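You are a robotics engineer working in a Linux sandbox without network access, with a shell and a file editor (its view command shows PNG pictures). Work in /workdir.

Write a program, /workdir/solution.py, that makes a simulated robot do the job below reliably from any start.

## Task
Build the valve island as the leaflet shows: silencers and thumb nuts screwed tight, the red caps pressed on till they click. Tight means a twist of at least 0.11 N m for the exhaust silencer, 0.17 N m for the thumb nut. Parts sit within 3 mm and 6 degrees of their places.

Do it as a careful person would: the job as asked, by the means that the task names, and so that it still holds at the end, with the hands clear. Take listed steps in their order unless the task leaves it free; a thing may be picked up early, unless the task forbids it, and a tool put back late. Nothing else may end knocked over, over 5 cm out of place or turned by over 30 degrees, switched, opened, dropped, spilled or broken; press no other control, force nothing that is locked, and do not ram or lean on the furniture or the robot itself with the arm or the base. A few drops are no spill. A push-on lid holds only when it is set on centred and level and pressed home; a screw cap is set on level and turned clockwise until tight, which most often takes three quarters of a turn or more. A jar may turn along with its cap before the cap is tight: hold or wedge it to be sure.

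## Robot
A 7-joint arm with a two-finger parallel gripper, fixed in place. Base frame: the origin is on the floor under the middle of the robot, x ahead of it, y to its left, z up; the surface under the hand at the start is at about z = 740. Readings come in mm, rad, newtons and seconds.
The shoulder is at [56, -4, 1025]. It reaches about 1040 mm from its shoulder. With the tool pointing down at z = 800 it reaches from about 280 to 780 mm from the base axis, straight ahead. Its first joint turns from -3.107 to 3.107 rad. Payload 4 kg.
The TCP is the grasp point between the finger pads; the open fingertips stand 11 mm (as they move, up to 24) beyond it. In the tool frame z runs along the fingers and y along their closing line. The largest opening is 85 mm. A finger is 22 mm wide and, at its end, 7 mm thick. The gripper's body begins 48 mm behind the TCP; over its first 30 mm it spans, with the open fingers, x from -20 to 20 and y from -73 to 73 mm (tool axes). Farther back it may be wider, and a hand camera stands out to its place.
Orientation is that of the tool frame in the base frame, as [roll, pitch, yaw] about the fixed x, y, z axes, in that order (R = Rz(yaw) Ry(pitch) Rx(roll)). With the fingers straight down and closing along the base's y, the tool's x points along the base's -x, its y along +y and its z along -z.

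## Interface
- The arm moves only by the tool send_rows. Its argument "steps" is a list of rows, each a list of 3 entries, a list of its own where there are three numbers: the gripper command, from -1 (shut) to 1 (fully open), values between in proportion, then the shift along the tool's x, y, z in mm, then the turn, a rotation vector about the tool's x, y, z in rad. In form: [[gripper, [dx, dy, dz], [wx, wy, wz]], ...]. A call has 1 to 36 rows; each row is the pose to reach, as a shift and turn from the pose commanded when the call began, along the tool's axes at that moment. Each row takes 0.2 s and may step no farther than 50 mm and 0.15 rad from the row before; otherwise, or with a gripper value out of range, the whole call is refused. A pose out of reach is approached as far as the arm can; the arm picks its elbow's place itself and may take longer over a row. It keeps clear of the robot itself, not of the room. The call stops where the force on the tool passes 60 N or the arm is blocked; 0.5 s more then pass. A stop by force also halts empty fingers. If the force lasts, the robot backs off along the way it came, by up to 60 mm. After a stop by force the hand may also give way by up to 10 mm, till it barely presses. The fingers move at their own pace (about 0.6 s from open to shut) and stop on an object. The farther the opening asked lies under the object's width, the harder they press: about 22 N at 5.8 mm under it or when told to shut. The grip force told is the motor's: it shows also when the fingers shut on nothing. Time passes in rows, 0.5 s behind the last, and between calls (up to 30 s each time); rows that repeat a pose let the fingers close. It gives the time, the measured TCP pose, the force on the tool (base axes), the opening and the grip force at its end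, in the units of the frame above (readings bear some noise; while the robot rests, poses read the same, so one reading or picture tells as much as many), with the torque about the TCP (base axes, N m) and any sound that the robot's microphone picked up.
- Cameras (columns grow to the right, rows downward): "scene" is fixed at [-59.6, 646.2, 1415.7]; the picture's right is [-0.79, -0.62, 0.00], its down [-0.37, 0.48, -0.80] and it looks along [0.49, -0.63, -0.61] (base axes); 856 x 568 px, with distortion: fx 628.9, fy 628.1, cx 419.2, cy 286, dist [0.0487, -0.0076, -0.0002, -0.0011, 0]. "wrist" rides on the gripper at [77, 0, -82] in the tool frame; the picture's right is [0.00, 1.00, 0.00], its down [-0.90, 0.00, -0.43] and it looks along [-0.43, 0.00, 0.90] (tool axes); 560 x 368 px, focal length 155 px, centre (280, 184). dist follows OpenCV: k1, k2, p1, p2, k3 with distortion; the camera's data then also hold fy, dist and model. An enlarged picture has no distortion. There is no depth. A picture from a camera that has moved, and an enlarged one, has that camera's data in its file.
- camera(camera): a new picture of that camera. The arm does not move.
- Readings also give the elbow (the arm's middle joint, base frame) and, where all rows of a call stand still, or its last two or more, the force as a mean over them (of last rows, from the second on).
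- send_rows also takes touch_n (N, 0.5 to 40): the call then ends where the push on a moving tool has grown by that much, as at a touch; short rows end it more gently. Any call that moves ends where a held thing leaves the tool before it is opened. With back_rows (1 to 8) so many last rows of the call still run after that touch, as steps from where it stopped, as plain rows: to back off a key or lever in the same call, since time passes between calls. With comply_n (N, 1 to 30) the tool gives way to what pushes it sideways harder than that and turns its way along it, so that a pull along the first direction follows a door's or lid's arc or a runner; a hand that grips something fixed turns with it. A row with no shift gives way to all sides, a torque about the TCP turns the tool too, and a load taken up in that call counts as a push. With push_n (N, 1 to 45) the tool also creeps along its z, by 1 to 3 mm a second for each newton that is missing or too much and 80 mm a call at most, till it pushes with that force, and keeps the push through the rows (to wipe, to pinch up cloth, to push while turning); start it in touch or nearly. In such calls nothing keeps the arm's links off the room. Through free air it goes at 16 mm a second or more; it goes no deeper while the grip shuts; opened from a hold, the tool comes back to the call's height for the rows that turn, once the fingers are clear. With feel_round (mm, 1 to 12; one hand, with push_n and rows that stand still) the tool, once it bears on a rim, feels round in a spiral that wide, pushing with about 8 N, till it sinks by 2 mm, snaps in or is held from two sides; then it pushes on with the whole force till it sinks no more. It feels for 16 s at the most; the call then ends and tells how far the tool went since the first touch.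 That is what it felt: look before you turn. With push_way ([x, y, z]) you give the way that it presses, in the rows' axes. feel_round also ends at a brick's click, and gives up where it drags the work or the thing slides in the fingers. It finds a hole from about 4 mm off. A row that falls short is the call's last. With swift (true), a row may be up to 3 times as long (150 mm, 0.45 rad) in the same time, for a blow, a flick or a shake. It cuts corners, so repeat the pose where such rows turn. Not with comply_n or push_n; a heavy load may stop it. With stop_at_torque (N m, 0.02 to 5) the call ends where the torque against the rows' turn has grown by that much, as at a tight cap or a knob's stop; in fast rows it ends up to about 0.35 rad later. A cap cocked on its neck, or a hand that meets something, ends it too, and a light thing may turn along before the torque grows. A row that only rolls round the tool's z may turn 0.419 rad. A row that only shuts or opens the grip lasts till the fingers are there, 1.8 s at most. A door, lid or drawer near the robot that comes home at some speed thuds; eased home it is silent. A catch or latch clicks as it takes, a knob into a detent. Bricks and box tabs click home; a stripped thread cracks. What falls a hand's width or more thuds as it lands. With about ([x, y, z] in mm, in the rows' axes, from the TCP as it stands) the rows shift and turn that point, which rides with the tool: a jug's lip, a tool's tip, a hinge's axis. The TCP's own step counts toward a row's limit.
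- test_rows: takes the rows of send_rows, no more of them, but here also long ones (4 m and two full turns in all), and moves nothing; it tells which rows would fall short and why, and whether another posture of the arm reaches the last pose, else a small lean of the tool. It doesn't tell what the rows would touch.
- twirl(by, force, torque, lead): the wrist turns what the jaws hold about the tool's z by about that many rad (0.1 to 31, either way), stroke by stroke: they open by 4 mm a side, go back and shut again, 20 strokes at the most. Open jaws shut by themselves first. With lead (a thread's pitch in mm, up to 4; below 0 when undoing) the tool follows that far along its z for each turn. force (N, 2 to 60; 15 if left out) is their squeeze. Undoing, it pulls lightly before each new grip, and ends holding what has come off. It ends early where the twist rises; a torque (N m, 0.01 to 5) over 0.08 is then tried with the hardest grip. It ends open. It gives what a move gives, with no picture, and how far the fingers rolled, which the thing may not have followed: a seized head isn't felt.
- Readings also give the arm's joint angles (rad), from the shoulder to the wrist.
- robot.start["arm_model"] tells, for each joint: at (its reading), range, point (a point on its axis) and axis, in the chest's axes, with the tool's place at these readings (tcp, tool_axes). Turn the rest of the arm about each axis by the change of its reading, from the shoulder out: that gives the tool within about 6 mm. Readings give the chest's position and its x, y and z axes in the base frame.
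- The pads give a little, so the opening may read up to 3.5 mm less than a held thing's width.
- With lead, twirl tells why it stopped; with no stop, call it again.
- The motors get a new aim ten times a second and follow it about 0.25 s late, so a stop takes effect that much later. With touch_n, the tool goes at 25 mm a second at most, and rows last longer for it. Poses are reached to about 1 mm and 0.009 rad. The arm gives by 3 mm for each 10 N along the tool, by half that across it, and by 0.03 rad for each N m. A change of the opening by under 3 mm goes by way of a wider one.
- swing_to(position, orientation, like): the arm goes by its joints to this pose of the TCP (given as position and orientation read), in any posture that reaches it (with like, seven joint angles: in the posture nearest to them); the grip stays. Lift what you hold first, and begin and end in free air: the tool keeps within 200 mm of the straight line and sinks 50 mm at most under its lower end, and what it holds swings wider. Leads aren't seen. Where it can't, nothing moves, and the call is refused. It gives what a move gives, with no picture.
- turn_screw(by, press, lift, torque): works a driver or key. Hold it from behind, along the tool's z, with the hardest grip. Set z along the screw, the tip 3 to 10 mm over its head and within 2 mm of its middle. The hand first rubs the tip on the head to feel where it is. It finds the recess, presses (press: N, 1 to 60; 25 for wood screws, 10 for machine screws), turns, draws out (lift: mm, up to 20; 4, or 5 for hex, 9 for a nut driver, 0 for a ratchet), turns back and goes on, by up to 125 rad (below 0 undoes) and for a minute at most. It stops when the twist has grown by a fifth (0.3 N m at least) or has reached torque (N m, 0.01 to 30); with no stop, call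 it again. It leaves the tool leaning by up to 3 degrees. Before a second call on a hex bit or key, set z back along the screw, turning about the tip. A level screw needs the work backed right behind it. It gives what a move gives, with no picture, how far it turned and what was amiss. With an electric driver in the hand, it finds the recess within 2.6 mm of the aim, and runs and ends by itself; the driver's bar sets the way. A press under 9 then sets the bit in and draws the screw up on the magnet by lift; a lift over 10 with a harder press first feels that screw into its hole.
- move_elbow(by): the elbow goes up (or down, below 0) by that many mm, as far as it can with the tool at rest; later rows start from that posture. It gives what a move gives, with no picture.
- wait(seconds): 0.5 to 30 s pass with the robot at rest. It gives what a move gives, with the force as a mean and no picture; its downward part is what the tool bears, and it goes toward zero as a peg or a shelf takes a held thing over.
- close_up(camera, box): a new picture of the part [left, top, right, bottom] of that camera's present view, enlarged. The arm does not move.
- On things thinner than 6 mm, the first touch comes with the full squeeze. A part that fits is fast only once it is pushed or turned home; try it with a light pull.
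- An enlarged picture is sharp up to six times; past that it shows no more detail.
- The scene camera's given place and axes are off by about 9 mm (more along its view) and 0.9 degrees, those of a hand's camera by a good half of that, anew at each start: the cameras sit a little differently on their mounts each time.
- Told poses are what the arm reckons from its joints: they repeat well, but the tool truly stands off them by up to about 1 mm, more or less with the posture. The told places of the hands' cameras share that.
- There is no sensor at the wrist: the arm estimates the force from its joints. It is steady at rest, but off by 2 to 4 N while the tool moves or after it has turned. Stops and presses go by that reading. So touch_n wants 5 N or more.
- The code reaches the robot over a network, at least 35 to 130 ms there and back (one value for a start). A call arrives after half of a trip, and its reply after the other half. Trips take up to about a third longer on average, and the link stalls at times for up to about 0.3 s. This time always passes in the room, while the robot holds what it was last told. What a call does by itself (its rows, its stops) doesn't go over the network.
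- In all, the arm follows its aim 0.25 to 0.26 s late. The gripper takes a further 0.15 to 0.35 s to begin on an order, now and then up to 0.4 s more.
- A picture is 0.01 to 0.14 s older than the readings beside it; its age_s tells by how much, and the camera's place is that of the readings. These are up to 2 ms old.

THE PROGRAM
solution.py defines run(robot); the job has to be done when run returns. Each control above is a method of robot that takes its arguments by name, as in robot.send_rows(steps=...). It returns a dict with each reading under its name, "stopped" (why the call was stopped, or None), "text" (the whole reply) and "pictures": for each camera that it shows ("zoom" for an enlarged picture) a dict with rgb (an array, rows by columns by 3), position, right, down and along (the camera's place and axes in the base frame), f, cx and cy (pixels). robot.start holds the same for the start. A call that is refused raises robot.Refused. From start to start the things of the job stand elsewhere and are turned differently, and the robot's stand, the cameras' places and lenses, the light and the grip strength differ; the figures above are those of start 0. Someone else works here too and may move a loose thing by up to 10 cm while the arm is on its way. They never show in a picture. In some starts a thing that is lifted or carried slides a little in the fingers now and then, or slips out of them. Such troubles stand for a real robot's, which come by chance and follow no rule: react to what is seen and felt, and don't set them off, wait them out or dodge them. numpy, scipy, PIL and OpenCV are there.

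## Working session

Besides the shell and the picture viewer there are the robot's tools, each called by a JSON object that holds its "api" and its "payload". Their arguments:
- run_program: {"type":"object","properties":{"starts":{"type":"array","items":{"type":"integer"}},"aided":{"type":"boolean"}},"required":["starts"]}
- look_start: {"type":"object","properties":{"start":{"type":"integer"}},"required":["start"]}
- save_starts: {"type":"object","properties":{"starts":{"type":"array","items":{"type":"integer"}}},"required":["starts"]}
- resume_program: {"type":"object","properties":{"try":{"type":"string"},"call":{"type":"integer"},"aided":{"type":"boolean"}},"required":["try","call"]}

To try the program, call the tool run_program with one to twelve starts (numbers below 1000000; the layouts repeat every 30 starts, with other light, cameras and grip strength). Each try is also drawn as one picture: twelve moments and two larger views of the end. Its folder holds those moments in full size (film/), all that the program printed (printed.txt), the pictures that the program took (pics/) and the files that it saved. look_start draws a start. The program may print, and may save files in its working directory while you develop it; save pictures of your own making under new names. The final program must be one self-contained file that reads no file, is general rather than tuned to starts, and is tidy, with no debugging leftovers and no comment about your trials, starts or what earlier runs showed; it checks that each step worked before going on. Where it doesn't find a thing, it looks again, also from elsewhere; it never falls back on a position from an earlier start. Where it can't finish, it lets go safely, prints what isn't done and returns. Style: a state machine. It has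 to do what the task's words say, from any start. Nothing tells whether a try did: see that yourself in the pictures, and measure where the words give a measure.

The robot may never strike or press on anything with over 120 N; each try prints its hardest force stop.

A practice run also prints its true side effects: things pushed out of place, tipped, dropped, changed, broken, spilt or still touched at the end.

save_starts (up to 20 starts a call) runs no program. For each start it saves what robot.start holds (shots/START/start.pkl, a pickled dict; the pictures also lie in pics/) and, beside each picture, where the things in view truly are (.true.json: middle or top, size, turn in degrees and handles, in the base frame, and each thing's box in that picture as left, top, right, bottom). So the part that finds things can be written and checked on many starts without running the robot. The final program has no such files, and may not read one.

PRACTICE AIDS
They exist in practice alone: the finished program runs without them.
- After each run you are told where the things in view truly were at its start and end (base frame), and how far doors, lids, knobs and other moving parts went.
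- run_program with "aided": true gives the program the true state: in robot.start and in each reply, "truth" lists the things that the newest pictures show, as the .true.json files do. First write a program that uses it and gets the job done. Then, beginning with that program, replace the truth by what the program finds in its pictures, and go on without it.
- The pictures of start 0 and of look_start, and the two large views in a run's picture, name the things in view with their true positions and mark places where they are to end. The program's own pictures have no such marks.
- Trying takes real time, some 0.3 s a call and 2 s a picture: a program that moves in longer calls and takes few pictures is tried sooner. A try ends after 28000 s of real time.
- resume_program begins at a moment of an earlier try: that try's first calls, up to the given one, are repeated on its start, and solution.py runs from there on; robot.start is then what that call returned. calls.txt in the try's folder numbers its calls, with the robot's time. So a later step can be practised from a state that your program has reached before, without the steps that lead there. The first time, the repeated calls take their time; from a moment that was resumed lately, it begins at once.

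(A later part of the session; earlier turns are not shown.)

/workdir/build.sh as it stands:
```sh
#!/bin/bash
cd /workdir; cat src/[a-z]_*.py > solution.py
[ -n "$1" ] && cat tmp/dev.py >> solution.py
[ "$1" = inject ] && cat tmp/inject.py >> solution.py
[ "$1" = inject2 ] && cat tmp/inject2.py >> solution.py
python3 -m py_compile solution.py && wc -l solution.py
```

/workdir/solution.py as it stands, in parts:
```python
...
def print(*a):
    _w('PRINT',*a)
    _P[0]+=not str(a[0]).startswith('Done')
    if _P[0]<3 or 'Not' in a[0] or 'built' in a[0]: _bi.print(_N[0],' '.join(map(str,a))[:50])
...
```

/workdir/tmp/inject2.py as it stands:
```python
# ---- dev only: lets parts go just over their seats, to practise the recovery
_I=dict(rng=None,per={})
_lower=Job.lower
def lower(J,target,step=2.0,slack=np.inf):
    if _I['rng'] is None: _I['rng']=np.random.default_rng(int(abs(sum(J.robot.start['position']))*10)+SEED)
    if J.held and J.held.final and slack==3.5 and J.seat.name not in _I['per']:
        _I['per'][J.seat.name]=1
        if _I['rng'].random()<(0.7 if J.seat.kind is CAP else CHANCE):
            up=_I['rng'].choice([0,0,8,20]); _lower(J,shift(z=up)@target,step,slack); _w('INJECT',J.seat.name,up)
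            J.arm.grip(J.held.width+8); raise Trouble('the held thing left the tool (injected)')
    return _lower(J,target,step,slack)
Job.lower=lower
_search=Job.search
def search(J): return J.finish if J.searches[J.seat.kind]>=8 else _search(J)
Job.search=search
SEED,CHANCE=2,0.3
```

```bash
cd /workdir && for d in runs/033_*; do echo $d unseen $(grep -c UNSEEN $d/trace.txt) rough $(grep -c ROUGH $d/trace.txt) unload $(grep -c '^unload' $d/trace.txt) $(grep '^PRINT' $d/trace.txt | grep -v 'Done\|built' | cut -c7-45 | sort | uniq -c | tr '\n' '|'); done; ./build.sh && awk 'length>100{print FILENAME": "FNR}' solution.py; grep -n -i -E "open\(|pickle|truth|debug|trial|imwrite|imread|inject" solution.py; md5sum solution.py; cp solution.py tmp/final_034.py; ls runs | grep -E "start(5[0-9]|200|209)$"; diff tmp/final_031.py solution.py | grep '^>' | cut -c3-
```

```text
runs/033_start24 unseen 22 rough 44 unload 14 14 carry: the part does not show in the fi|
runs/033_start29 unseen 17 rough 38 unload 12 12 carry: the part does not show in the fi|
2238 solution.py
cebd0f03a2d5c23a10afa0c12ad1c71a  solution.py
    def set_down_for(self, grasp, orientation, spots, neat=True):
        """The cheapest (cost, pose) on the bench for a held part in an orientation.

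        Set down neatly, it hardly falls, has ample room, and can be stood up if it lies."""
        if neat and fall > (0.5 if grasp.part.kind in (SILENCER, NUT) else 5) or not len(spots):
        if neat and abs(base[2, 2]) < 0.9:  # to stand it up, the hand leans over its top end
        count, room = (80, 15) if neat else (len(goals), 8)
        for k in np.argsort(costs)[:count]:
            if costs[k] < np.inf and all(self.free(grasp, goals[k], room, hold) for hold in holds):
        """A pose on the bench for a part as it is held: a neat one, or that of the least fall."""
        lies = [lie for _, lie in sorted(self.ways_to_lie(grasp), key=lambda option: option[0])]
        for lie in lies:
            _, goal = self.set_down_for(grasp, lie, spots)
                return goal
        lies.append(pose(rotation=grasp.part.place[:3, :3]))
        return min((self.set_down_for(grasp, lie, spots, neat=False) for lie in lies),
                   key=lambda option: option[0])[1]
            self.check_hold()
    def check_hold(self):
        if self.held and not self.holding():
            raise Trouble("the part has left the fingers")

        """Measures anew how the part sits in the fingers; False if it is felt but not made out."""
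        place = find_in_hand(held.part.kind, view.tool @ inverse(held.hold) @ held.seeming, view)
            self.arm.grip(0.0)
        else:
            held.hold = held.seeming @ inverse(place) @ view.tool
        self.check_hold()
        return place is not None
        """Sets the held part down on open bench, feeling for it from higher up when in doubt."""
        held, hold, middle = self.held, self.held.hold, self.held.part.shape.middle
        self.move(shift(z=HOVER) @ held.goal @ hold)
        sure = self.gauge(self.study(held.goal[:3, 3], 90, 1.6)) and self.troubles < 3
        slip, margin = hold @ inverse(held.hold), 6 if sure else 20
        if (norm(rotvec(slip)) > 0.1 or norm(apply(slip, middle) - middle) > 2
                or not self.plan.free(held, held.goal, 6, held.hold)):
        self.slide(shift(z=margin) @ held.goal @ held.hold)
        self.lower(shift(z=-2.5) @ held.goal @ held.hold, slack=margin + 3)
        """Chooses where to set down a part that cannot go on; elsewhere after each trouble."""
        held.part.place, held.final = self.arm.tool @ inverse(held.hold), False
        held.goal = self.plan.lay_down(held, self.plan.free_spots(held.part)[int(self.troubles):])
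        if not self.gauge(view) and self.troubles < 2:
            raise Trouble("the part does not show in the fingers")
            self.check_hold()
```

{"api": "run_program", "payload": {"starts": [50,51,52,53,54,55,56,57,58,59]}}

```text
start 50: the program ran to its end; ended at 1186 s after 517 calls; force stops 0; side effects: none; picture: runs/034_start50/film.png
truly, at the start (base frame, mm): green air valve middle [598.0, 346.0, 775.0], turned -43.0 degrees; solenoid coil middle [389.0, 128.0, 752.0], turned -147.0 degrees; green air valve middle [442.0, 238.0, 775.0], turned -161.0 degrees; solenoid coil middle [549.0, 69.0, 752.0], turned -85.0 degrees; orange air valve middle [382.0, -11.0, 771.0], turned -166.0 degrees; solenoid coil middle [325.0, 168.0, 752.0], turned -89.0 degrees; orange air valve middle [612.0, -4.0, 771.0], turned -143.0 degrees; solenoid coil middle [502.0, 386.0, 756.0], turned 85.0 degrees; blanking block middle [453.0, -396.0, 754.0], turned 78.0 degrees; clamp bar middle [552.0, -382.0, 760.0], turned -93.0 degrees; coil cap middle [668.0, 110.0, 746.0], turned 95.0 degrees; coil cap middle [481.0, 321.0, 750.0], turned -16.0 degrees; coil cap middle [337.0, 498.0, 746.0], turned -156.0 degrees; coil cap middle [430.0, 497.0, 746.0], turned -146.0 degrees; exhaust silencer middle [662.0, -163.0, 761.0], turned 28.0 degrees; thumb nut middle [300.0, -449.0, 749.0], turned 95.0 degrees
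truly, at the end (base frame, mm): green air valve middle [465.0, -48.0, 802.0], turned -90.0 degrees; solenoid coil middle [478.0, 23.0, 811.0], turned -103.0 degrees; green air valve middle [465.0, 58.0, 802.0], turned -90.0 degrees; solenoid coil middle [478.0, 57.0, 811.0], turned -145.0 degrees; orange air valve middle [465.0, 23.0, 802.0], turned -90.0 degrees; solenoid coil middle [478.0, -48.0, 811.0], turned -164.0 degrees; orange air valve middle [465.0, -83.0, 802.0], turned -90.0 degrees; solenoid coil middle [478.0, -82.0, 811.0], turned 101.0 degrees; blanking block middle [465.0, -13.0, 785.0], turned 90.0 degrees; clamp bar middle [451.0, -12.0, 803.0], turned -90.0 degrees; coil cap middle [478.0, 58.0, 831.0], turned 125.0 degrees; coil cap middle [478.0, 23.0, 831.0], turned 13.0 degrees; coil cap middle [478.0, -83.0, 831.0], turned 85.0 degrees; coil cap middle [478.0, -48.0, 831.0], turned 154.0 degrees; exhaust silencer middle [473.0, -153.0, 784.0], turned 31.0 degrees; thumb nut middle [451.0, -114.0, 816.0], turned 159.0 degrees
The valve island is built.

start 51: the program ran to its end; ended at 1336 s after 556 calls; force stops 0; side effects: none; picture: runs/034_start51/film.png
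truly, at the start (base frame, mm): green air valve middle [399.0, 478.0, 771.0], turned 109.0 degrees; solenoid coil middle [222.0, 550.0, 756.0], turned 41.0 degrees; green air valve middle [250.0, 644.0, 775.0], turned -133.0 degrees; solenoid coil middle [312.0, 693.0, 752.0], turned -172.0 degrees; orange air valve middle [59.0, 629.0, 771.0], turned -33.0 degrees; solenoid coil middle [284.0, 463.0, 756.0], turned 152.0 degrees; orange air valve middle [355.0, 227.0, 771.0], turned -107.0 degrees; solenoid coil middle [474.0, 436.0, 752.0], turned -127.0 degrees; blanking block middle [758.0, 46.0, 754.0], turned 139.0 degrees; clamp bar middle [698.0, 247.0, 760.0], turned -35.0 degrees; coil cap middle [99.0, 369.0, 746.0], turned -18.0 degrees; coil cap middle [455.0, 649.0, 746.0], turned 142.0 degrees; coil cap middle [228.0, 451.0, 750.0], turned -176.0 degrees; coil cap middle [570.0, 360.0, 746.0], turned 63.0 degrees; exhaust silencer middle [389.0, 110.0, 761.0], turned -164.0 degrees; thumb nut middle [487.0, 127.0, 749.0], turned -28.0 degrees
truly, at the end (base frame, mm): green air valve middle [394.0, 334.0, 802.0], turned -45.0 degrees; solenoid coil middle [478.0, 269.0, 811.0], turned -35.0 degrees; green air valve middle [469.0, 260.0, 802.0], turned -45.0 degrees; solenoid coil middle [503.0, 244.0, 811.0], turned 113.0 degrees; orange air valve middle [493.0, 235.0, 802.0], turned -45.0 degrees; solenoid coil middle [428.0, 319.0, 811.0], turned -13.0 degrees; orange air valve middle [419.0, 309.0, 802.0], turned -45.0 degrees; solenoid coil middle [403.0, 343.0, 811.0], turned -172.0 degrees; blanking block middle [444.0, 284.0, 785.0], turned 134.0 degrees; clamp bar middle [434.0, 274.0, 803.0], turned -45.0 degrees; coil cap middle [502.0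, 244.0, 831.0], turned -123.0 degrees; coil cap middle [478.0, 269.0, 831.0], turned 111.0 degrees; coil cap middle [428.0, 318.0, 831.0], turned 88.0 degrees; coil cap middle [403.0, 343.0, 831.0], turned 77.0 degrees; exhaust silencer middle [548.0, 191.0, 784.0], turned -134.0 degrees; thumb nut middle [363.0, 346.0, 816.0], turned -100.0 degrees
carry: stopped in row 9: the held thing left the tool; the commanded pose is now the measured one
The valve island is built.

start 52: the program ran to its end; ended at 1303 s after 561 calls; force stops 0; side effects: none; picture: runs/034_start52/film.png
truly, at the start (base frame, mm): green air valve middle [87.0, 577.0, 771.0], turned -96.0 degrees; solenoid coil middle [170.0, 522.0, 756.0], turned 112.0 degrees; green air valve middle [345.0, 194.0, 771.0], turned -123.0 degrees; solenoid coil middle [339.0, 572.0, 756.0], turned -148.0 degrees; orange air valve middle [132.0, 640.0, 771.0], turned 114.0 degrees; solenoid coil middle [126.0, 353.0, 752.0], turned -69.0 degrees; orange air valve middle [183.0, 273.0, 750.0], turned -169.0 degrees; solenoid coil middle [482.0, 410.0, 752.0], turned -19.0 degrees; blanking block middle [509.0, 56.0, 754.0], turned -107.0 degrees; clamp bar middle [779.0, 82.0, 760.0], turned -53.0 degrees; coil cap middle [251.0, 398.0, 750.0], turned -167.0 degrees; coil cap middle [272.0, 425.0, 750.0], turned 40.0 degrees; coil cap middle [414.0, 408.0, 746.0], turned -28.0 degrees; coil cap middle [563.0, 371.0, 746.0], turned -84.0 degrees; exhaust silencer middle [445.0, 112.0, 761.0], turned 69.0 degrees; thumb nut middle [650.0, 225.0, 749.0], turned 19.0 degrees
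truly, at the end (base frame, mm): green air valve middle [505.0, 224.0, 802.0], turned -46.0 degrees; solenoid coil middle [538.0, 208.0, 811.0], turned -8.0 degrees; green air valve middle [430.0, 298.0, 802.0], turned -45.0 degrees; solenoid coil middle [464.0, 283.0, 811.0], turned 137.0 degrees; orange air valve middle [455.0, 273.0, 802.0], turned -45.0 degrees; solenoid coil middle [514.0, 233.0, 811.0], turned -144.0 degrees; orange air valve middle [529.0, 199.0, 802.0], turned -45.0 degrees; solenoid coil middle [440.0, 307.0, 811.0], turned -64.0 degrees; blanking block middle [479.0, 249.0, 785.0], turned 135.0 degrees; clamp bar middle [470.0, 239.0, 803.0], turned -45.0 degrees; coil cap middle [538.0, 208.0, 831.0], turned 118.0 degrees; coil cap middle [514.0, 233.0, 831.0], turned 25.0 degrees; coil cap middle [439.0, 307.0, 831.0], turned -28.0 degrees; coil cap middle [464.0, 282.0, 831.0], turned -129.0 degrees; exhaust silencer middle [386.0, 353.0, 784.0], turned 101.0 degrees; thumb nut middle [398.0, 310.0, 816.0], turned -22.0 degrees
The valve island is built.

start 53: the program ran to its end; ended at 1255 s after 548 calls; force stops 0; side effects: none; picture: runs/034_start53/film.png
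truly, at the start (base frame, mm): green air valve middle [124.0, 583.0, 775.0], turned -37.0 degrees; solenoid coil middle [152.0, 543.0, 756.0], turned 38.0 degrees; green air valve middle [392.0, 233.0, 771.0], turned -69.0 degrees; solenoid coil middle [217.0, 329.0, 752.0], turned 126.0 degrees; orange air valve middle [303.0, 263.0, 771.0], turned -152.0 degrees; solenoid coil middle [321.0, 322.0, 752.0], turned 58.0 degrees; orange air valve middle [591.0, 370.0, 771.0], turned -99.0 degrees; solenoid coil middle [240.0, 774.0, 752.0], turned 56.0 degrees; blanking block middle [675.0, -40.0, 754.0], turned 131.0 degrees; clamp bar middle [803.0, 229.0, 760.0], turned -26.0 degrees; coil cap middle [187.0, 684.0, 750.0], turned 23.0 degrees; coil cap middle [431.0, 481.0, 746.0], turned -23.0 degrees; coil cap middle [292.0, 414.0, 746.0], turned -59.0 degrees; coil cap middle [468.0, 507.0, 746.0], turned 112.0 degrees; exhaust silencer middle [641.0, 321.0, 761.0], turned 24.0 degrees; thumb nut middle [691.0, 182.0, 749.0], turned 42.0 degrees
truly, at the end (base frame, mm): green air valve middle [505.0, 295.0, 802.0], turned -45.0 degrees; solenoid coil middle [539.0, 280.0, 811.0], turned -120.0 degrees; green air valve middle [431.0, 369.0, 802.0], turned -45.0 degrees; solenoid coil middle [465.0, 354.0, 811.0], turned 55.0 degrees; orange air valve middle [529.0, 270.0, 802.0], turned -45.0 degrees; solenoid coil middle [440.0, 378.0, 811.0], turned 14.0 degrees; orange air valve middle [455.0, 345.0, 802.0], turned -45.0 degrees; solenoid coil middle [514.0, 304.0, 811.0], turned -5.0 degrees; blanking block middle [480.0, 319.0, 785.0], turned 135.0 degrees; clamp bar middle [471.0, 310.0, 803.0], turned -45.0 degrees; coil cap middle [539.0, 279.0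, 831.0], turned -74.0 degrees; coil cap middle [440.0, 378.0, 831.0], turned -22.0 degrees; coil cap middle [514.0, 304.0, 831.0], turned -74.0 degrees; coil cap middle [464.0, 354.0, 831.0], turned 52.0 degrees; exhaust silencer middle [386.0, 424.0, 784.0], turned 58.0 degrees; thumb nut middle [541.0, 238.0, 816.0], turned 57.0 degrees
carry: stopped in row 10: the held thing left the tool; the commanded pose is now the measured one
The valve island is built.

start 54: the program ran to its end; ended at 1353 s after 616 calls; force stops 0; side effects: none; picture: runs/034_start54/film.png
truly, at the start (base frame, mm): green air valve middle [249.0, 378.0, 771.0], turned 24.0 degrees; solenoid coil middle [428.0, 704.0, 752.0], turned -5.0 degrees; green air valve middle [120.0, 420.0, 771.0], turned -23.0 degrees; solenoid coil middle [195.0, 813.0, 752.0], turned 72.0 degrees; orange air valve middle [428.0, 263.0, 771.0], turned 38.0 degrees; solenoid coil middle [222.0, 659.0, 756.0], turned -86.0 degrees; orange air valve middle [100.0, 543.0, 775.0], turned 46.0 degrees; solenoid coil middle [492.0, 406.0, 752.0], turned -93.0 degrees; blanking block middle [779.0, 58.0, 754.0], turned -3.0 degrees; clamp bar middle [716.0, 281.0, 760.0], turned -56.0 degrees; coil cap middle [144.0, 677.0, 750.0], turned -100.0 degrees; coil cap middle [35.0, 718.0, 746.0], turned -147.0 degrees; coil cap middle [260.0, 496.0, 750.0], turned -117.0 degrees; coil cap middle [72.0, 610.0, 750.0], turned -109.0 degrees; exhaust silencer middle [828.0, 4.0, 761.0], turned 78.0 degrees; thumb nut middle [454.0, 108.0, 749.0], turned 41.0 degrees
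truly, at the end (base frame, mm): green air valve middle [395.0, 405.0, 802.0], turned -45.0 degrees; solenoid coil middle [429.0, 390.0, 811.0], turned 40.0 degrees; green air valve middle [469.0, 330.0, 802.0], turned -45.0 degrees; solenoid coil middle [479.0, 340.0, 811.0], turned -3.0 degrees; orange air valve middle [419.0, 380.0, 802.0], turned -45.0 degrees; solenoid coil middle [504.0, 315.0, 811.0], turned -21.0 degrees; orange air valve middle [494.0, 306.0, 802.0], turned -45.0 degrees; solenoid coil middle [404.0, 414.0, 811.0], turned -138.0 degrees; blanking block middle [444.0, 355.0, 785.0], turned -45.0 degrees; clamp bar middle [434.0, 346.0, 803.0], turned 135.0 degrees; coil cap middle [429.0, 390.0, 831.0], turned -85.0 degrees; coil cap middle [503.0, 315.0, 831.0], turned 108.0 degrees; coil cap middle [404.0, 414.0, 831.0], turned -145.0 degrees; coil cap middle [478.0, 340.0, 831.0], turned -153.0 degrees; exhaust silencer middle [549.0, 262.0, 784.0], turned 19.0 degrees; thumb nut middle [363.0, 417.0, 816.0], turned 5.0 degrees
locate: the manifold is not in sight
carry: stopped in row 10: the held thing left the tool; the commanded pose is now the measured one
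The valve island is built.

start 55: the program ran to its end; ended at 1272 s after 536 calls; force stops 0; side effects: none; picture: runs/034_start55/film.png
truly, at the start (base frame, mm): green air valve middle [231.0, 265.0, 771.0], turned 93.0 degrees; solenoid coil middle [178.0, 698.0, 752.0], turned 43.0 degrees; green air valve middle [357.0, 257.0, 771.0], turned 23.0 degrees; solenoid coil middle [-37.0, 501.0, 752.0], turned 121.0 degrees; orange air valve middle [190.0, 611.0, 775.0], turned 39.0 degrees; solenoid coil middle [203.0, 500.0, 756.0], turned 160.0 degrees; orange air valve middle [115.0, 533.0, 775.0], turned 173.0 degrees; solenoid coil middle [227.0, 428.0, 756.0], turned -51.0 degrees; blanking block middle [604.0, -81.0, 754.0], turned -109.0 degrees; clamp bar middle [718.0, 93.0, 760.0], turned -26.0 degrees; coil cap middle [376.0, 662.0, 746.0], turned 43.0 degrees; coil cap middle [-6.0, 562.0, 746.0], turned 31.0 degrees; coil cap middle [451.0, 489.0, 746.0], turned 128.0 degrees; coil cap middle [480.0, 394.0, 746.0], turned -63.0 degrees; exhaust silencer middle [400.0, 179.0, 761.0], turned 101.0 degrees; thumb nut middle [782.0, 197.0, 749.0], turned -93.0 degrees
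truly, at the end (base frame, mm): green air valve middle [469.0, 259.0, 802.0], turned -45.0 degrees; solenoid coil middle [479.0, 268.0, 811.0], turned -32.0 degrees; green air valve middle [394.0, 334.0, 802.0], turned -45.0 degrees; solenoid coil middle [503.0, 243.0, 811.0], turned -29.0 degrees; orange air valve middle [494.0, 234.0, 802.0], turned -45.0 degrees; solenoid coil middle [429.0, 318.0, 811.0], turned 70.0 degrees; orange air valve middle [419.0, 309.0, 802.0], turned -45.0 degrees; solenoid coil middle [404.0, 343.0, 811.0], turned -127.0 degrees; blanking block middle [444.0, 284.0, 785.0], turned 135.0 degrees; clamp bar middle [434.0, 274.0, 803.0], turned -45.0 degrees; coil cap middle [479.0, 268.0, 831.0], turned 13.0 degrees; coil cap middle [503.0, 243.0, 831.0], turned -74.0 degrees; coil cap middle [429.0, 318.0, 831.0], turned 67.0 degrees; coil cap middle [404.0, 343.0, 831.0], turned -63.0 degrees; exhaust silencer middle [549.0, 190.0, 784.0], turned 90.0 degrees; thumb nut middle [506.0, 202.0, 816.0], turned -78.0 degrees
The valve island is built.

start 56: the program ran to its end; ended at 1258 s after 534 calls; force stops 0; side effects: none; picture: runs/034_start56/film.png
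truly, at the start (base frame, mm): green air valve middle [424.0, 485.0, 771.0], turned -73.0 degrees; solenoid coil middle [858.0, 344.0, 752.0], turned 148.0 degrees; green air valve middle [592.0, 333.0, 775.0], turned 129.0 degrees; solenoid coil middle [646.0, 44.0, 752.0], turned 134.0 degrees; orange air valve middle [420.0, 115.0, 771.0], turned -101.0 degrees; solenoid coil middle [401.0, 339.0, 752.0], turned 36.0 degrees; orange air valve middle [382.0, -58.0, 771.0], turned -14.0 degrees; solenoid coil middle [385.0, 225.0, 752.0], turned 144.0 degrees; blanking block middle [437.0, -385.0, 754.0], turned 86.0 degrees; clamp bar middle [617.0, -315.0, 760.0], turned -66.0 degrees; coil cap middle [663.0, 495.0, 746.0], turned 44.0 degrees; coil cap middle [472.0, 397.0, 750.0], turned -27.0 degrees; coil cap middle [556.0, 495.0, 746.0], turned 83.0 degrees; coil cap middle [717.0, 162.0, 746.0], turned -24.0 degrees; exhaust silencer middle [428.0, -160.0, 761.0], turned 75.0 degrees; thumb nut middle [521.0, -513.0, 749.0], turned -61.0 degrees
truly, at the end (base frame, mm): green air valve middle [565.0, -47.0, 802.0], turned -90.0 degrees; solenoid coil middle [578.0, -83.0, 811.0], turned 132.0 degrees; green air valve middle [565.0, 57.0, 802.0], turned -90.0 degrees; solenoid coil middle [578.0, 58.0, 811.0], turned 90.0 degrees; orange air valve middle [565.0, 22.0, 802.0], turned -90.0 degrees; solenoid coil middle [578.0, -47.0, 811.0], turned -24.0 degrees; orange air valve middle [565.0, -83.0, 802.0], turned -90.0 degrees; solenoid coil middle [578.0, 22.0, 811.0], turned 173.0 degrees; blanking block middle [565.0, -12.0, 785.0], turned 90.0 degrees; clamp bar middle [551.0, -13.0, 803.0], turned -90.0 degrees; coil cap middle [578.0, -83.0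, 831.0], turned -77.0 degrees; coil cap middle [578.0, 22.0, 831.0], turned -12.0 degrees; coil cap middle [578.0, -47.0, 831.0], turned 38.0 degrees; coil cap middle [578.0, 57.0, 831.0], turned -39.0 degrees; exhaust silencer middle [573.0, 127.0, 784.0], turned 123.0 degrees; thumb nut middle [551.0, -114.0, 816.0], turned -53.0 degrees
The valve island is built.

start 57: the program ran to its end; ended at 1391 s after 610 calls; force stops 0; side effects: none; picture: runs/034_start57/film.png
truly, at the start (base frame, mm): green air valve middle [366.0, 497.0, 771.0], turned 124.0 degrees; solenoid coil middle [567.0, 479.0, 752.0], turned 136.0 degrees; green air valve middle [391.0, 425.0, 775.0], turned -106.0 degrees; solenoid coil middle [324.0, 126.0, 752.0], turned 105.0 degrees; orange air valve middle [521.0, 404.0, 775.0], turned -36.0 degrees; solenoid coil middle [641.0, 146.0, 752.0], turned -89.0 degrees; orange air valve middle [650.0, 36.0, 771.0], turned -116.0 degrees; solenoid coil middle [328.0, -6.0, 752.0], turned 79.0 degrees; blanking block middle [278.0, -38.0, 754.0], turned 15.0 degrees; clamp bar middle [457.0, -350.0, 760.0], turned -79.0 degrees; coil cap middle [601.0, 387.0, 750.0], turned 111.0 degrees; coil cap middle [437.0, 313.0, 750.0], turned -56.0 degrees; coil cap middle [663.0, 411.0, 746.0], turned -24.0 degrees; coil cap middle [391.0, 180.0, 746.0], turned 113.0 degrees; exhaust silencer middle [591.0, -67.0, 761.0], turned -129.0 degrees; thumb nut middle [519.0, -208.0, 749.0], turned 81.0 degrees
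truly, at the end (base frame, mm): green air valve middle [465.0, -48.0, 802.0], turned -90.0 degrees; solenoid coil middle [478.0, -83.0, 811.0], turned 151.0 degrees; green air valve middle [465.0, 57.0, 802.0], turned -90.0 degrees; solenoid coil middle [477.0, 22.0, 811.0], turned 135.0 degrees; orange air valve middle [465.0, 22.0, 802.0], turned -90.0 degrees; solenoid coil middle [478.0, -47.0, 811.0], turned -149.0 degrees; orange air valve middle [465.0, -83.0, 802.0], turned -90.0 degrees; solenoid coil middle [478.0, 57.0, 811.0], turned 33.0 degrees; blanking block middle [465.0, -13.0, 785.0], turned -90.0 degrees; clamp bar middle [451.0, -12.0, 803.0], turned -90.0 degrees; coil cap middle [478.0, -48.0, 831.0], turned 81.0 degrees; coil cap middle [478.0, 22.0, 831.0], turned -41.0 degrees; coil cap middle [478.0, -83.0, 831.0], turned -114.0 degrees; coil cap middle [478.0, 57.0, 831.0], turned 38.0 degrees; exhaust silencer middle [473.0, 127.0, 784.0], turned -130.0 degrees; thumb nut middle [451.0, -114.0, 816.0], turned 108.0 degrees
carry: stopped in row 9: the held thing left the tool; the commanded pose is now the measured one
carry: stopped in row 12: the held thing left the tool; the commanded pose is now the measured one
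check: the orange valve in pocket 2 is not in its place
The valve island is built.

start 58: the program ran to its end; ended at 1259 s after 545 calls; force stops 0; side effects: none; picture: runs/034_start58/film.png
truly, at the start (base frame, mm): green air valve middle [189.0, 303.0, 771.0], turned -146.0 degrees; solenoid coil middle [407.0, 648.0, 752.0], turned 178.0 degrees; green air valve middle [329.0, 206.0, 771.0], turned -140.0 degrees; solenoid coil middle [223.0, 600.0, 756.0], turned -34.0 degrees; orange air valve middle [282.0, 295.0, 771.0], turned -81.0 degrees; solenoid coil middle [39.0, 541.0, 752.0], turned 167.0 degrees; orange air valve middle [170.0, 489.0, 775.0], turned -2.0 degrees; solenoid coil middle [534.0, 341.0, 752.0], turned -26.0 degrees; blanking block middle [575.0, 287.0, 754.0], turned -84.0 degrees; clamp bar middle [784.0, 87.0, 760.0], turned -17.0 degrees; coil cap middle [477.0, 362.0, 746.0], turned 137.0 degrees; coil cap middle [477.0, 513.0, 746.0], turned 39.0 degrees; coil cap middle [529.0, 402.0, 746.0], turned -44.0 degrees; coil cap middle [249.0, 406.0, 750.0], turned 19.0 degrees; exhaust silencer middle [684.0, -1.0, 761.0], turned -105.0 degrees; thumb nut middle [324.0, 133.0, 749.0], turned 52.0 degrees
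truly, at the end (base frame, mm): green air valve middle [504.0, 224.0, 802.0], turned -45.0 degrees; solenoid coil middle [464.0, 282.0, 811.0], turned 103.0 degrees; green air valve middle [429.0, 298.0, 802.0], turned -45.0 degrees; solenoid coil middle [514.0, 233.0, 811.0], turned -108.0 degrees; orange air valve middle [455.0, 273.0, 802.0], turned -45.0 degrees; solenoid coil middle [539.0, 208.0, 811.0], turned 31.0 degrees; orange air valve middle [529.0, 199.0, 802.0], turned -45.0 degrees; solenoid coil middle [439.0, 307.0, 811.0], turned -56.0 degrees; blanking block middle [479.0, 248.0, 785.0], turned 135.0 degrees; clamp bar middle [470.0, 239.0, 803.0], turned -44.0 degrees; coil cap middle [438.0, 307.0, 831.0], turned 137.0 degrees; coil cap middle [513.0, 233.0, 831.0], turned 38.0 degrees; coil cap middle [464.0, 282.0, 831.0], turned -104.0 degrees; coil cap middle [539.0, 208.0, 831.0], turned -56.0 degrees; exhaust silencer middle [584.0, 156.0, 784.0], turned -104.0 degrees; thumb nut middle [397.0, 309.0, 816.0], turned -5.0 degrees
locate: the manifold is not in sight
grip: the clamp bar is not between the fingers
The valve island is built.

start 59: the program ran to its end; ended at 1270 s after 544 calls; force stops 0; side effects: none; picture: runs/034_start59/film.png
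truly, at the start (base frame, mm): green air valve middle [313.0, 84.0, 771.0], turned 113.0 degrees; solenoid coil middle [663.0, 355.0, 752.0], turned -134.0 degrees; green air valve middle [305.0, 494.0, 771.0], turned -76.0 degrees; solenoid coil middle [435.0, 425.0, 756.0], turned 125.0 degrees; orange air valve middle [693.0, 267.0, 771.0], turned -110.0 degrees; solenoid coil middle [291.0, 235.0, 752.0], turned 145.0 degrees; orange air valve middle [613.0, 133.0, 771.0], turned -27.0 degrees; solenoid coil middle [608.0, -66.0, 752.0], turned -106.0 degrees; blanking block middle [471.0, -382.0, 754.0], turned 12.0 degrees; clamp bar middle [552.0, -349.0, 760.0], turned -79.0 degrees; coil cap middle [520.0, 343.0, 750.0], turned 14.0 degrees; coil cap middle [270.0, 391.0, 746.0], turned -103.0 degrees; coil cap middle [574.0, 422.0, 750.0], turned 32.0 degrees; coil cap middle [591.0, 378.0, 750.0], turned -15.0 degrees; exhaust silencer middle [637.0, -2.0, 761.0], turned 155.0 degrees; thumb nut middle [725.0, -245.0, 749.0], turned -71.0 degrees
truly, at the end (base frame, mm): green air valve middle [465.0, 57.0, 802.0], turned -90.0 degrees; solenoid coil middle [479.0, -48.0, 811.0], turned -179.0 degrees; green air valve middle [465.0, -48.0, 802.0], turned -90.0 degrees; solenoid coil middle [478.0, -83.0, 811.0], turned 137.0 degrees; orange air valve middle [465.0, -83.0, 802.0], turned -90.0 degrees; solenoid coil middle [478.0, 22.0, 811.0], turned 160.0 degrees; orange air valve middle [465.0, 22.0, 802.0], turned -90.0 degrees; solenoid coil middle [478.0, 57.0, 811.0], turned -178.0 degrees; blanking block middle [465.0, -13.0, 785.0], turned -90.0 degrees; clamp bar middle [451.0, -13.0, 803.0], turned -90.0 degrees; coil cap middle [478.0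, 57.0, 831.0], turned -16.0 degrees; coil cap middle [478.0, -83.0, 831.0], turned 137.0 degrees; coil cap middle [478.0, -48.0, 831.0], turned -59.0 degrees; coil cap middle [478.0, 22.0, 831.0], turned 45.0 degrees; exhaust silencer middle [473.0, -153.0, 784.0], turned 141.0 degrees; thumb nut middle [451.0, -114.0, 816.0], turned -56.0 degrees
carry: stopped in row 10: the held thing left the tool; the commanded pose is now the measured one
carry: stopped in row 11: the held thing left the tool; the commanded pose is now the measured one
check: the coil on valve 1 is not in its place
The valve island is built.
```

```bash
cd /workdir && python3 - <<'E'
import cv2,numpy as np,glob
ims=[]
for n in range(50,60):
    fs=sorted(glob.glob(f'runs/034_start{n}/pics/*_zoom.png'),key=lambda f:int(f.split('/')[-1].split('_')[0]))
    ims.append((n,fs[-8:]))
print(ims[0]); print(glob.glob('runs/034_start50/film/*')[:16])
rows=[]
for n,fs in ims:
    t=[cv2.resize(cv2.imread(f),(210,138),interpolation=cv2.INTER_AREA) for f in fs]
    r=np.hstack(t); cv2.putText(r,str(n),(4,18),0,.6,(0,255,255),2); rows.append(r)
cv2.imwrite('tmp/a.png',np.vstack(rows))
E
md5sum solution.py tmp/final_034.py runs/034_start59/solution.py
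```

```text
(50, ['runs/034_start50/pics/551_zoom.png', 'runs/034_start50/pics/552_zoom.png', 'runs/034_start50/pics/553_zoom.png', 'runs/034_start50/pics/554_zoom.png', 'runs/034_start50/pics/555_zoom.png', 'runs/034_start50/pics/556_zoom.png', 'runs/034_start50/pics/557_zoom.png', 'runs/034_start50/pics/558_zoom.png'])
['runs/034_start50/film/11_1186s.png', 'runs/034_start50/film/06_329s.png', 'runs/034_start50/film/07_412s.png', 'runs/034_start50/film/02_70s.png', 'runs/034_start50/film/03_94s.png', 'runs/034_start50/film/10_999s.png', 'runs/034_start50/film/05_256s.png', 'runs/034_start50/film/00_0s.png', 'runs/034_start50/film/04_188s.png', 'runs/034_start50/film/01_25s.png', 'runs/034_start50/film/08_527s.png', 'runs/034_start50/film/09_754s.png']
cebd0f03a2d5c23a10afa0c12ad1c71a  solution.py
cebd0f03a2d5c23a10afa0c12ad1c71a  tmp/final_034.py
cebd0f03a2d5c23a10afa0c12ad1c71a  runs/034_start59/solution.py
```

View /workdir/tmp/a.png

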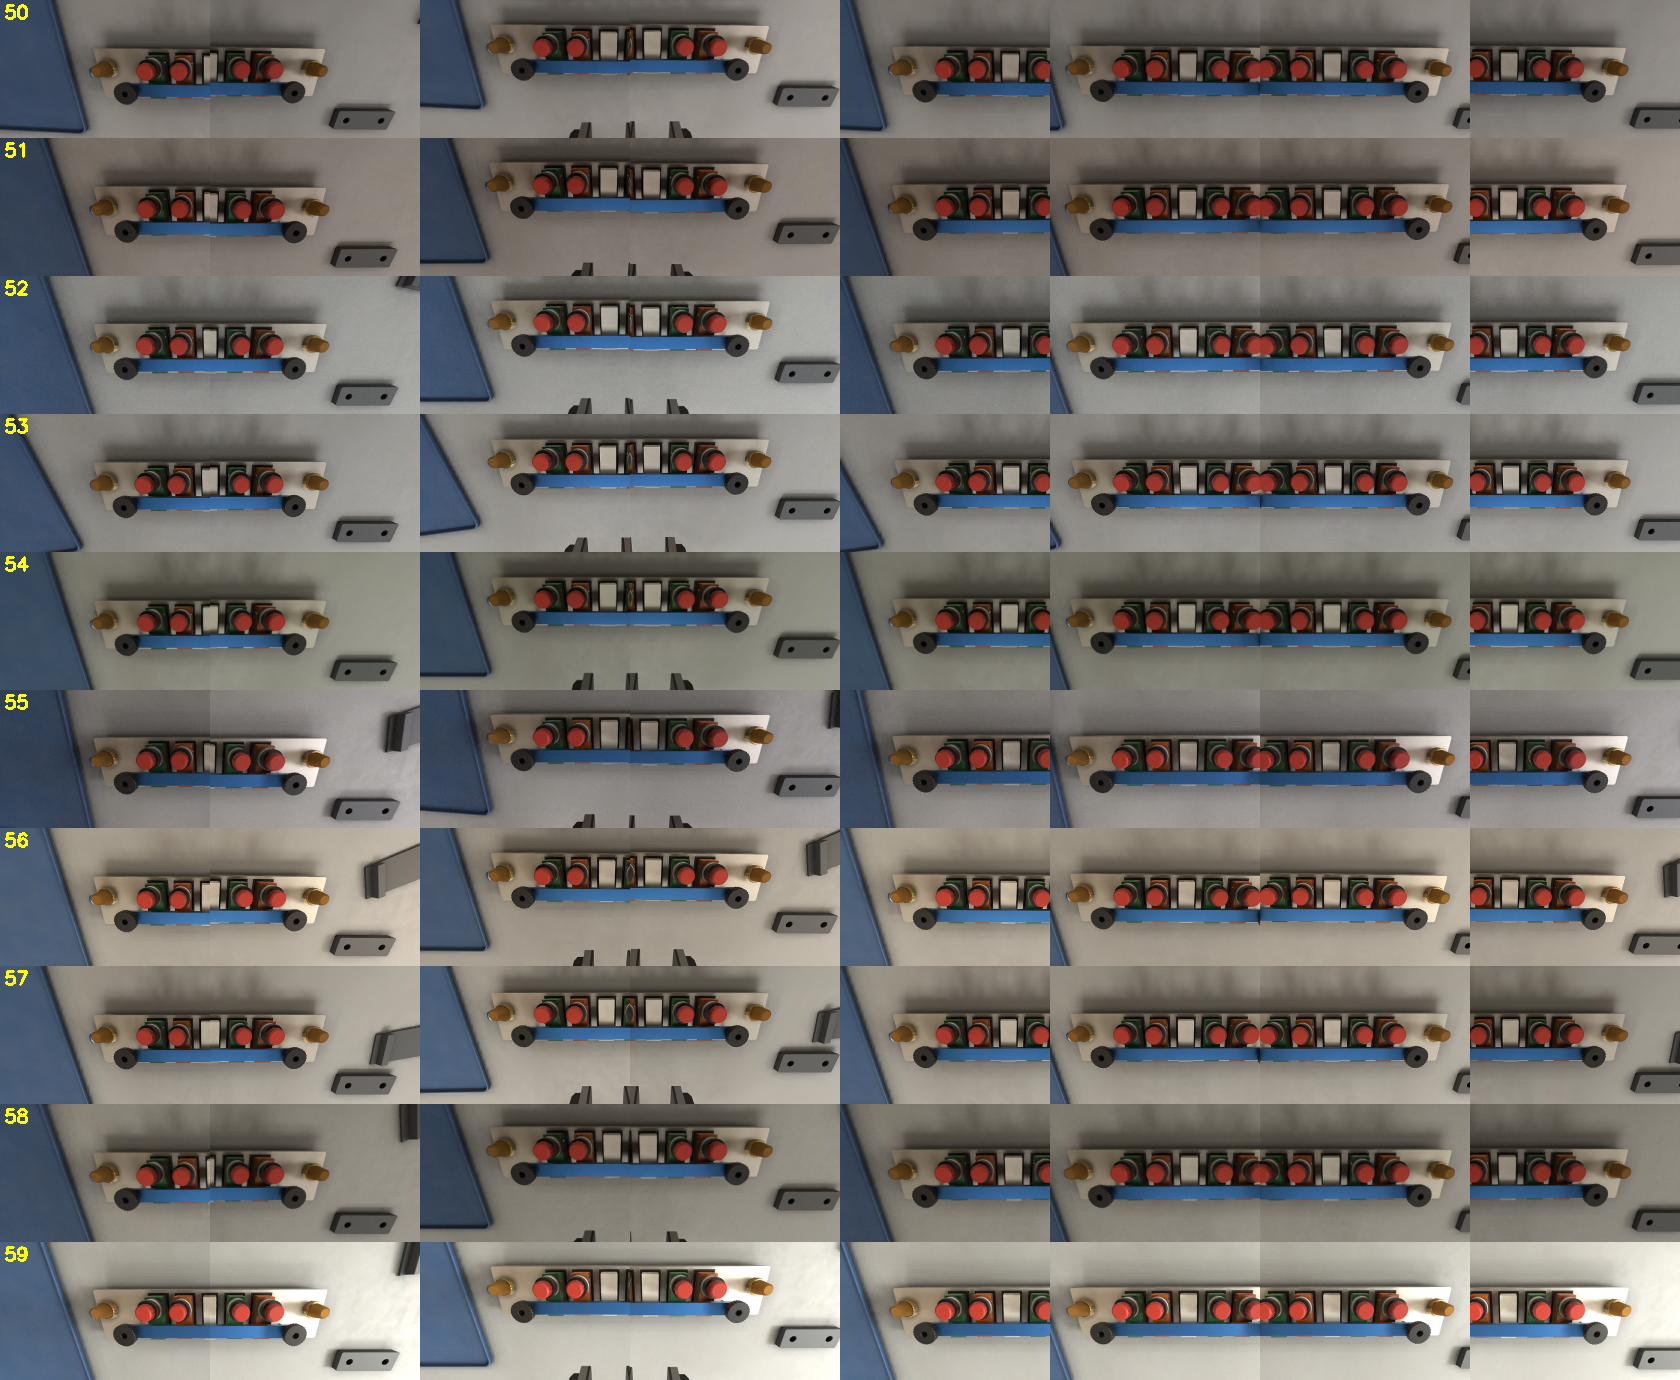

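View /workdir/runs/034_start57/film.png

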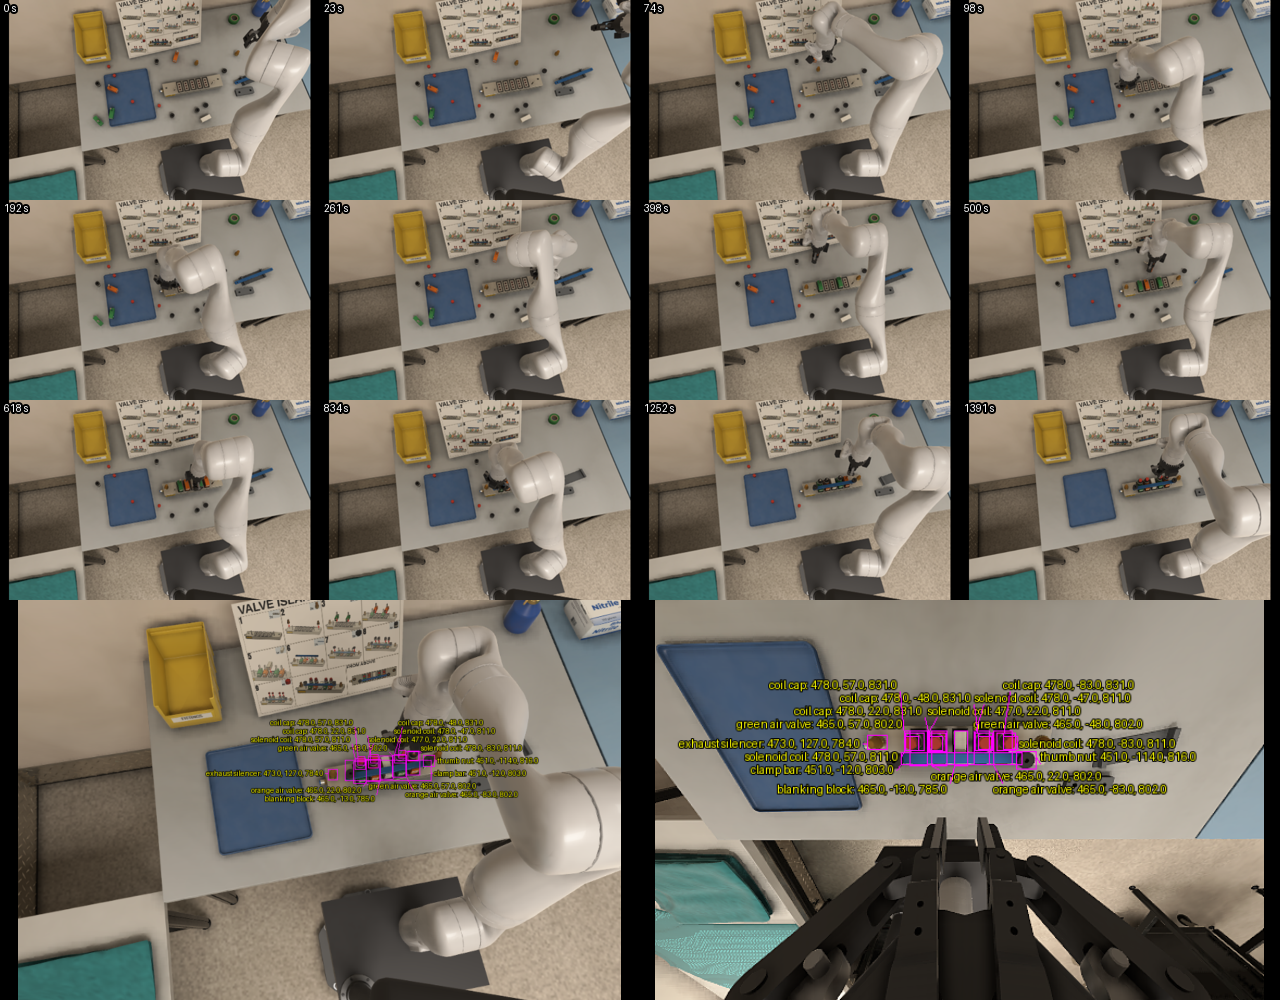

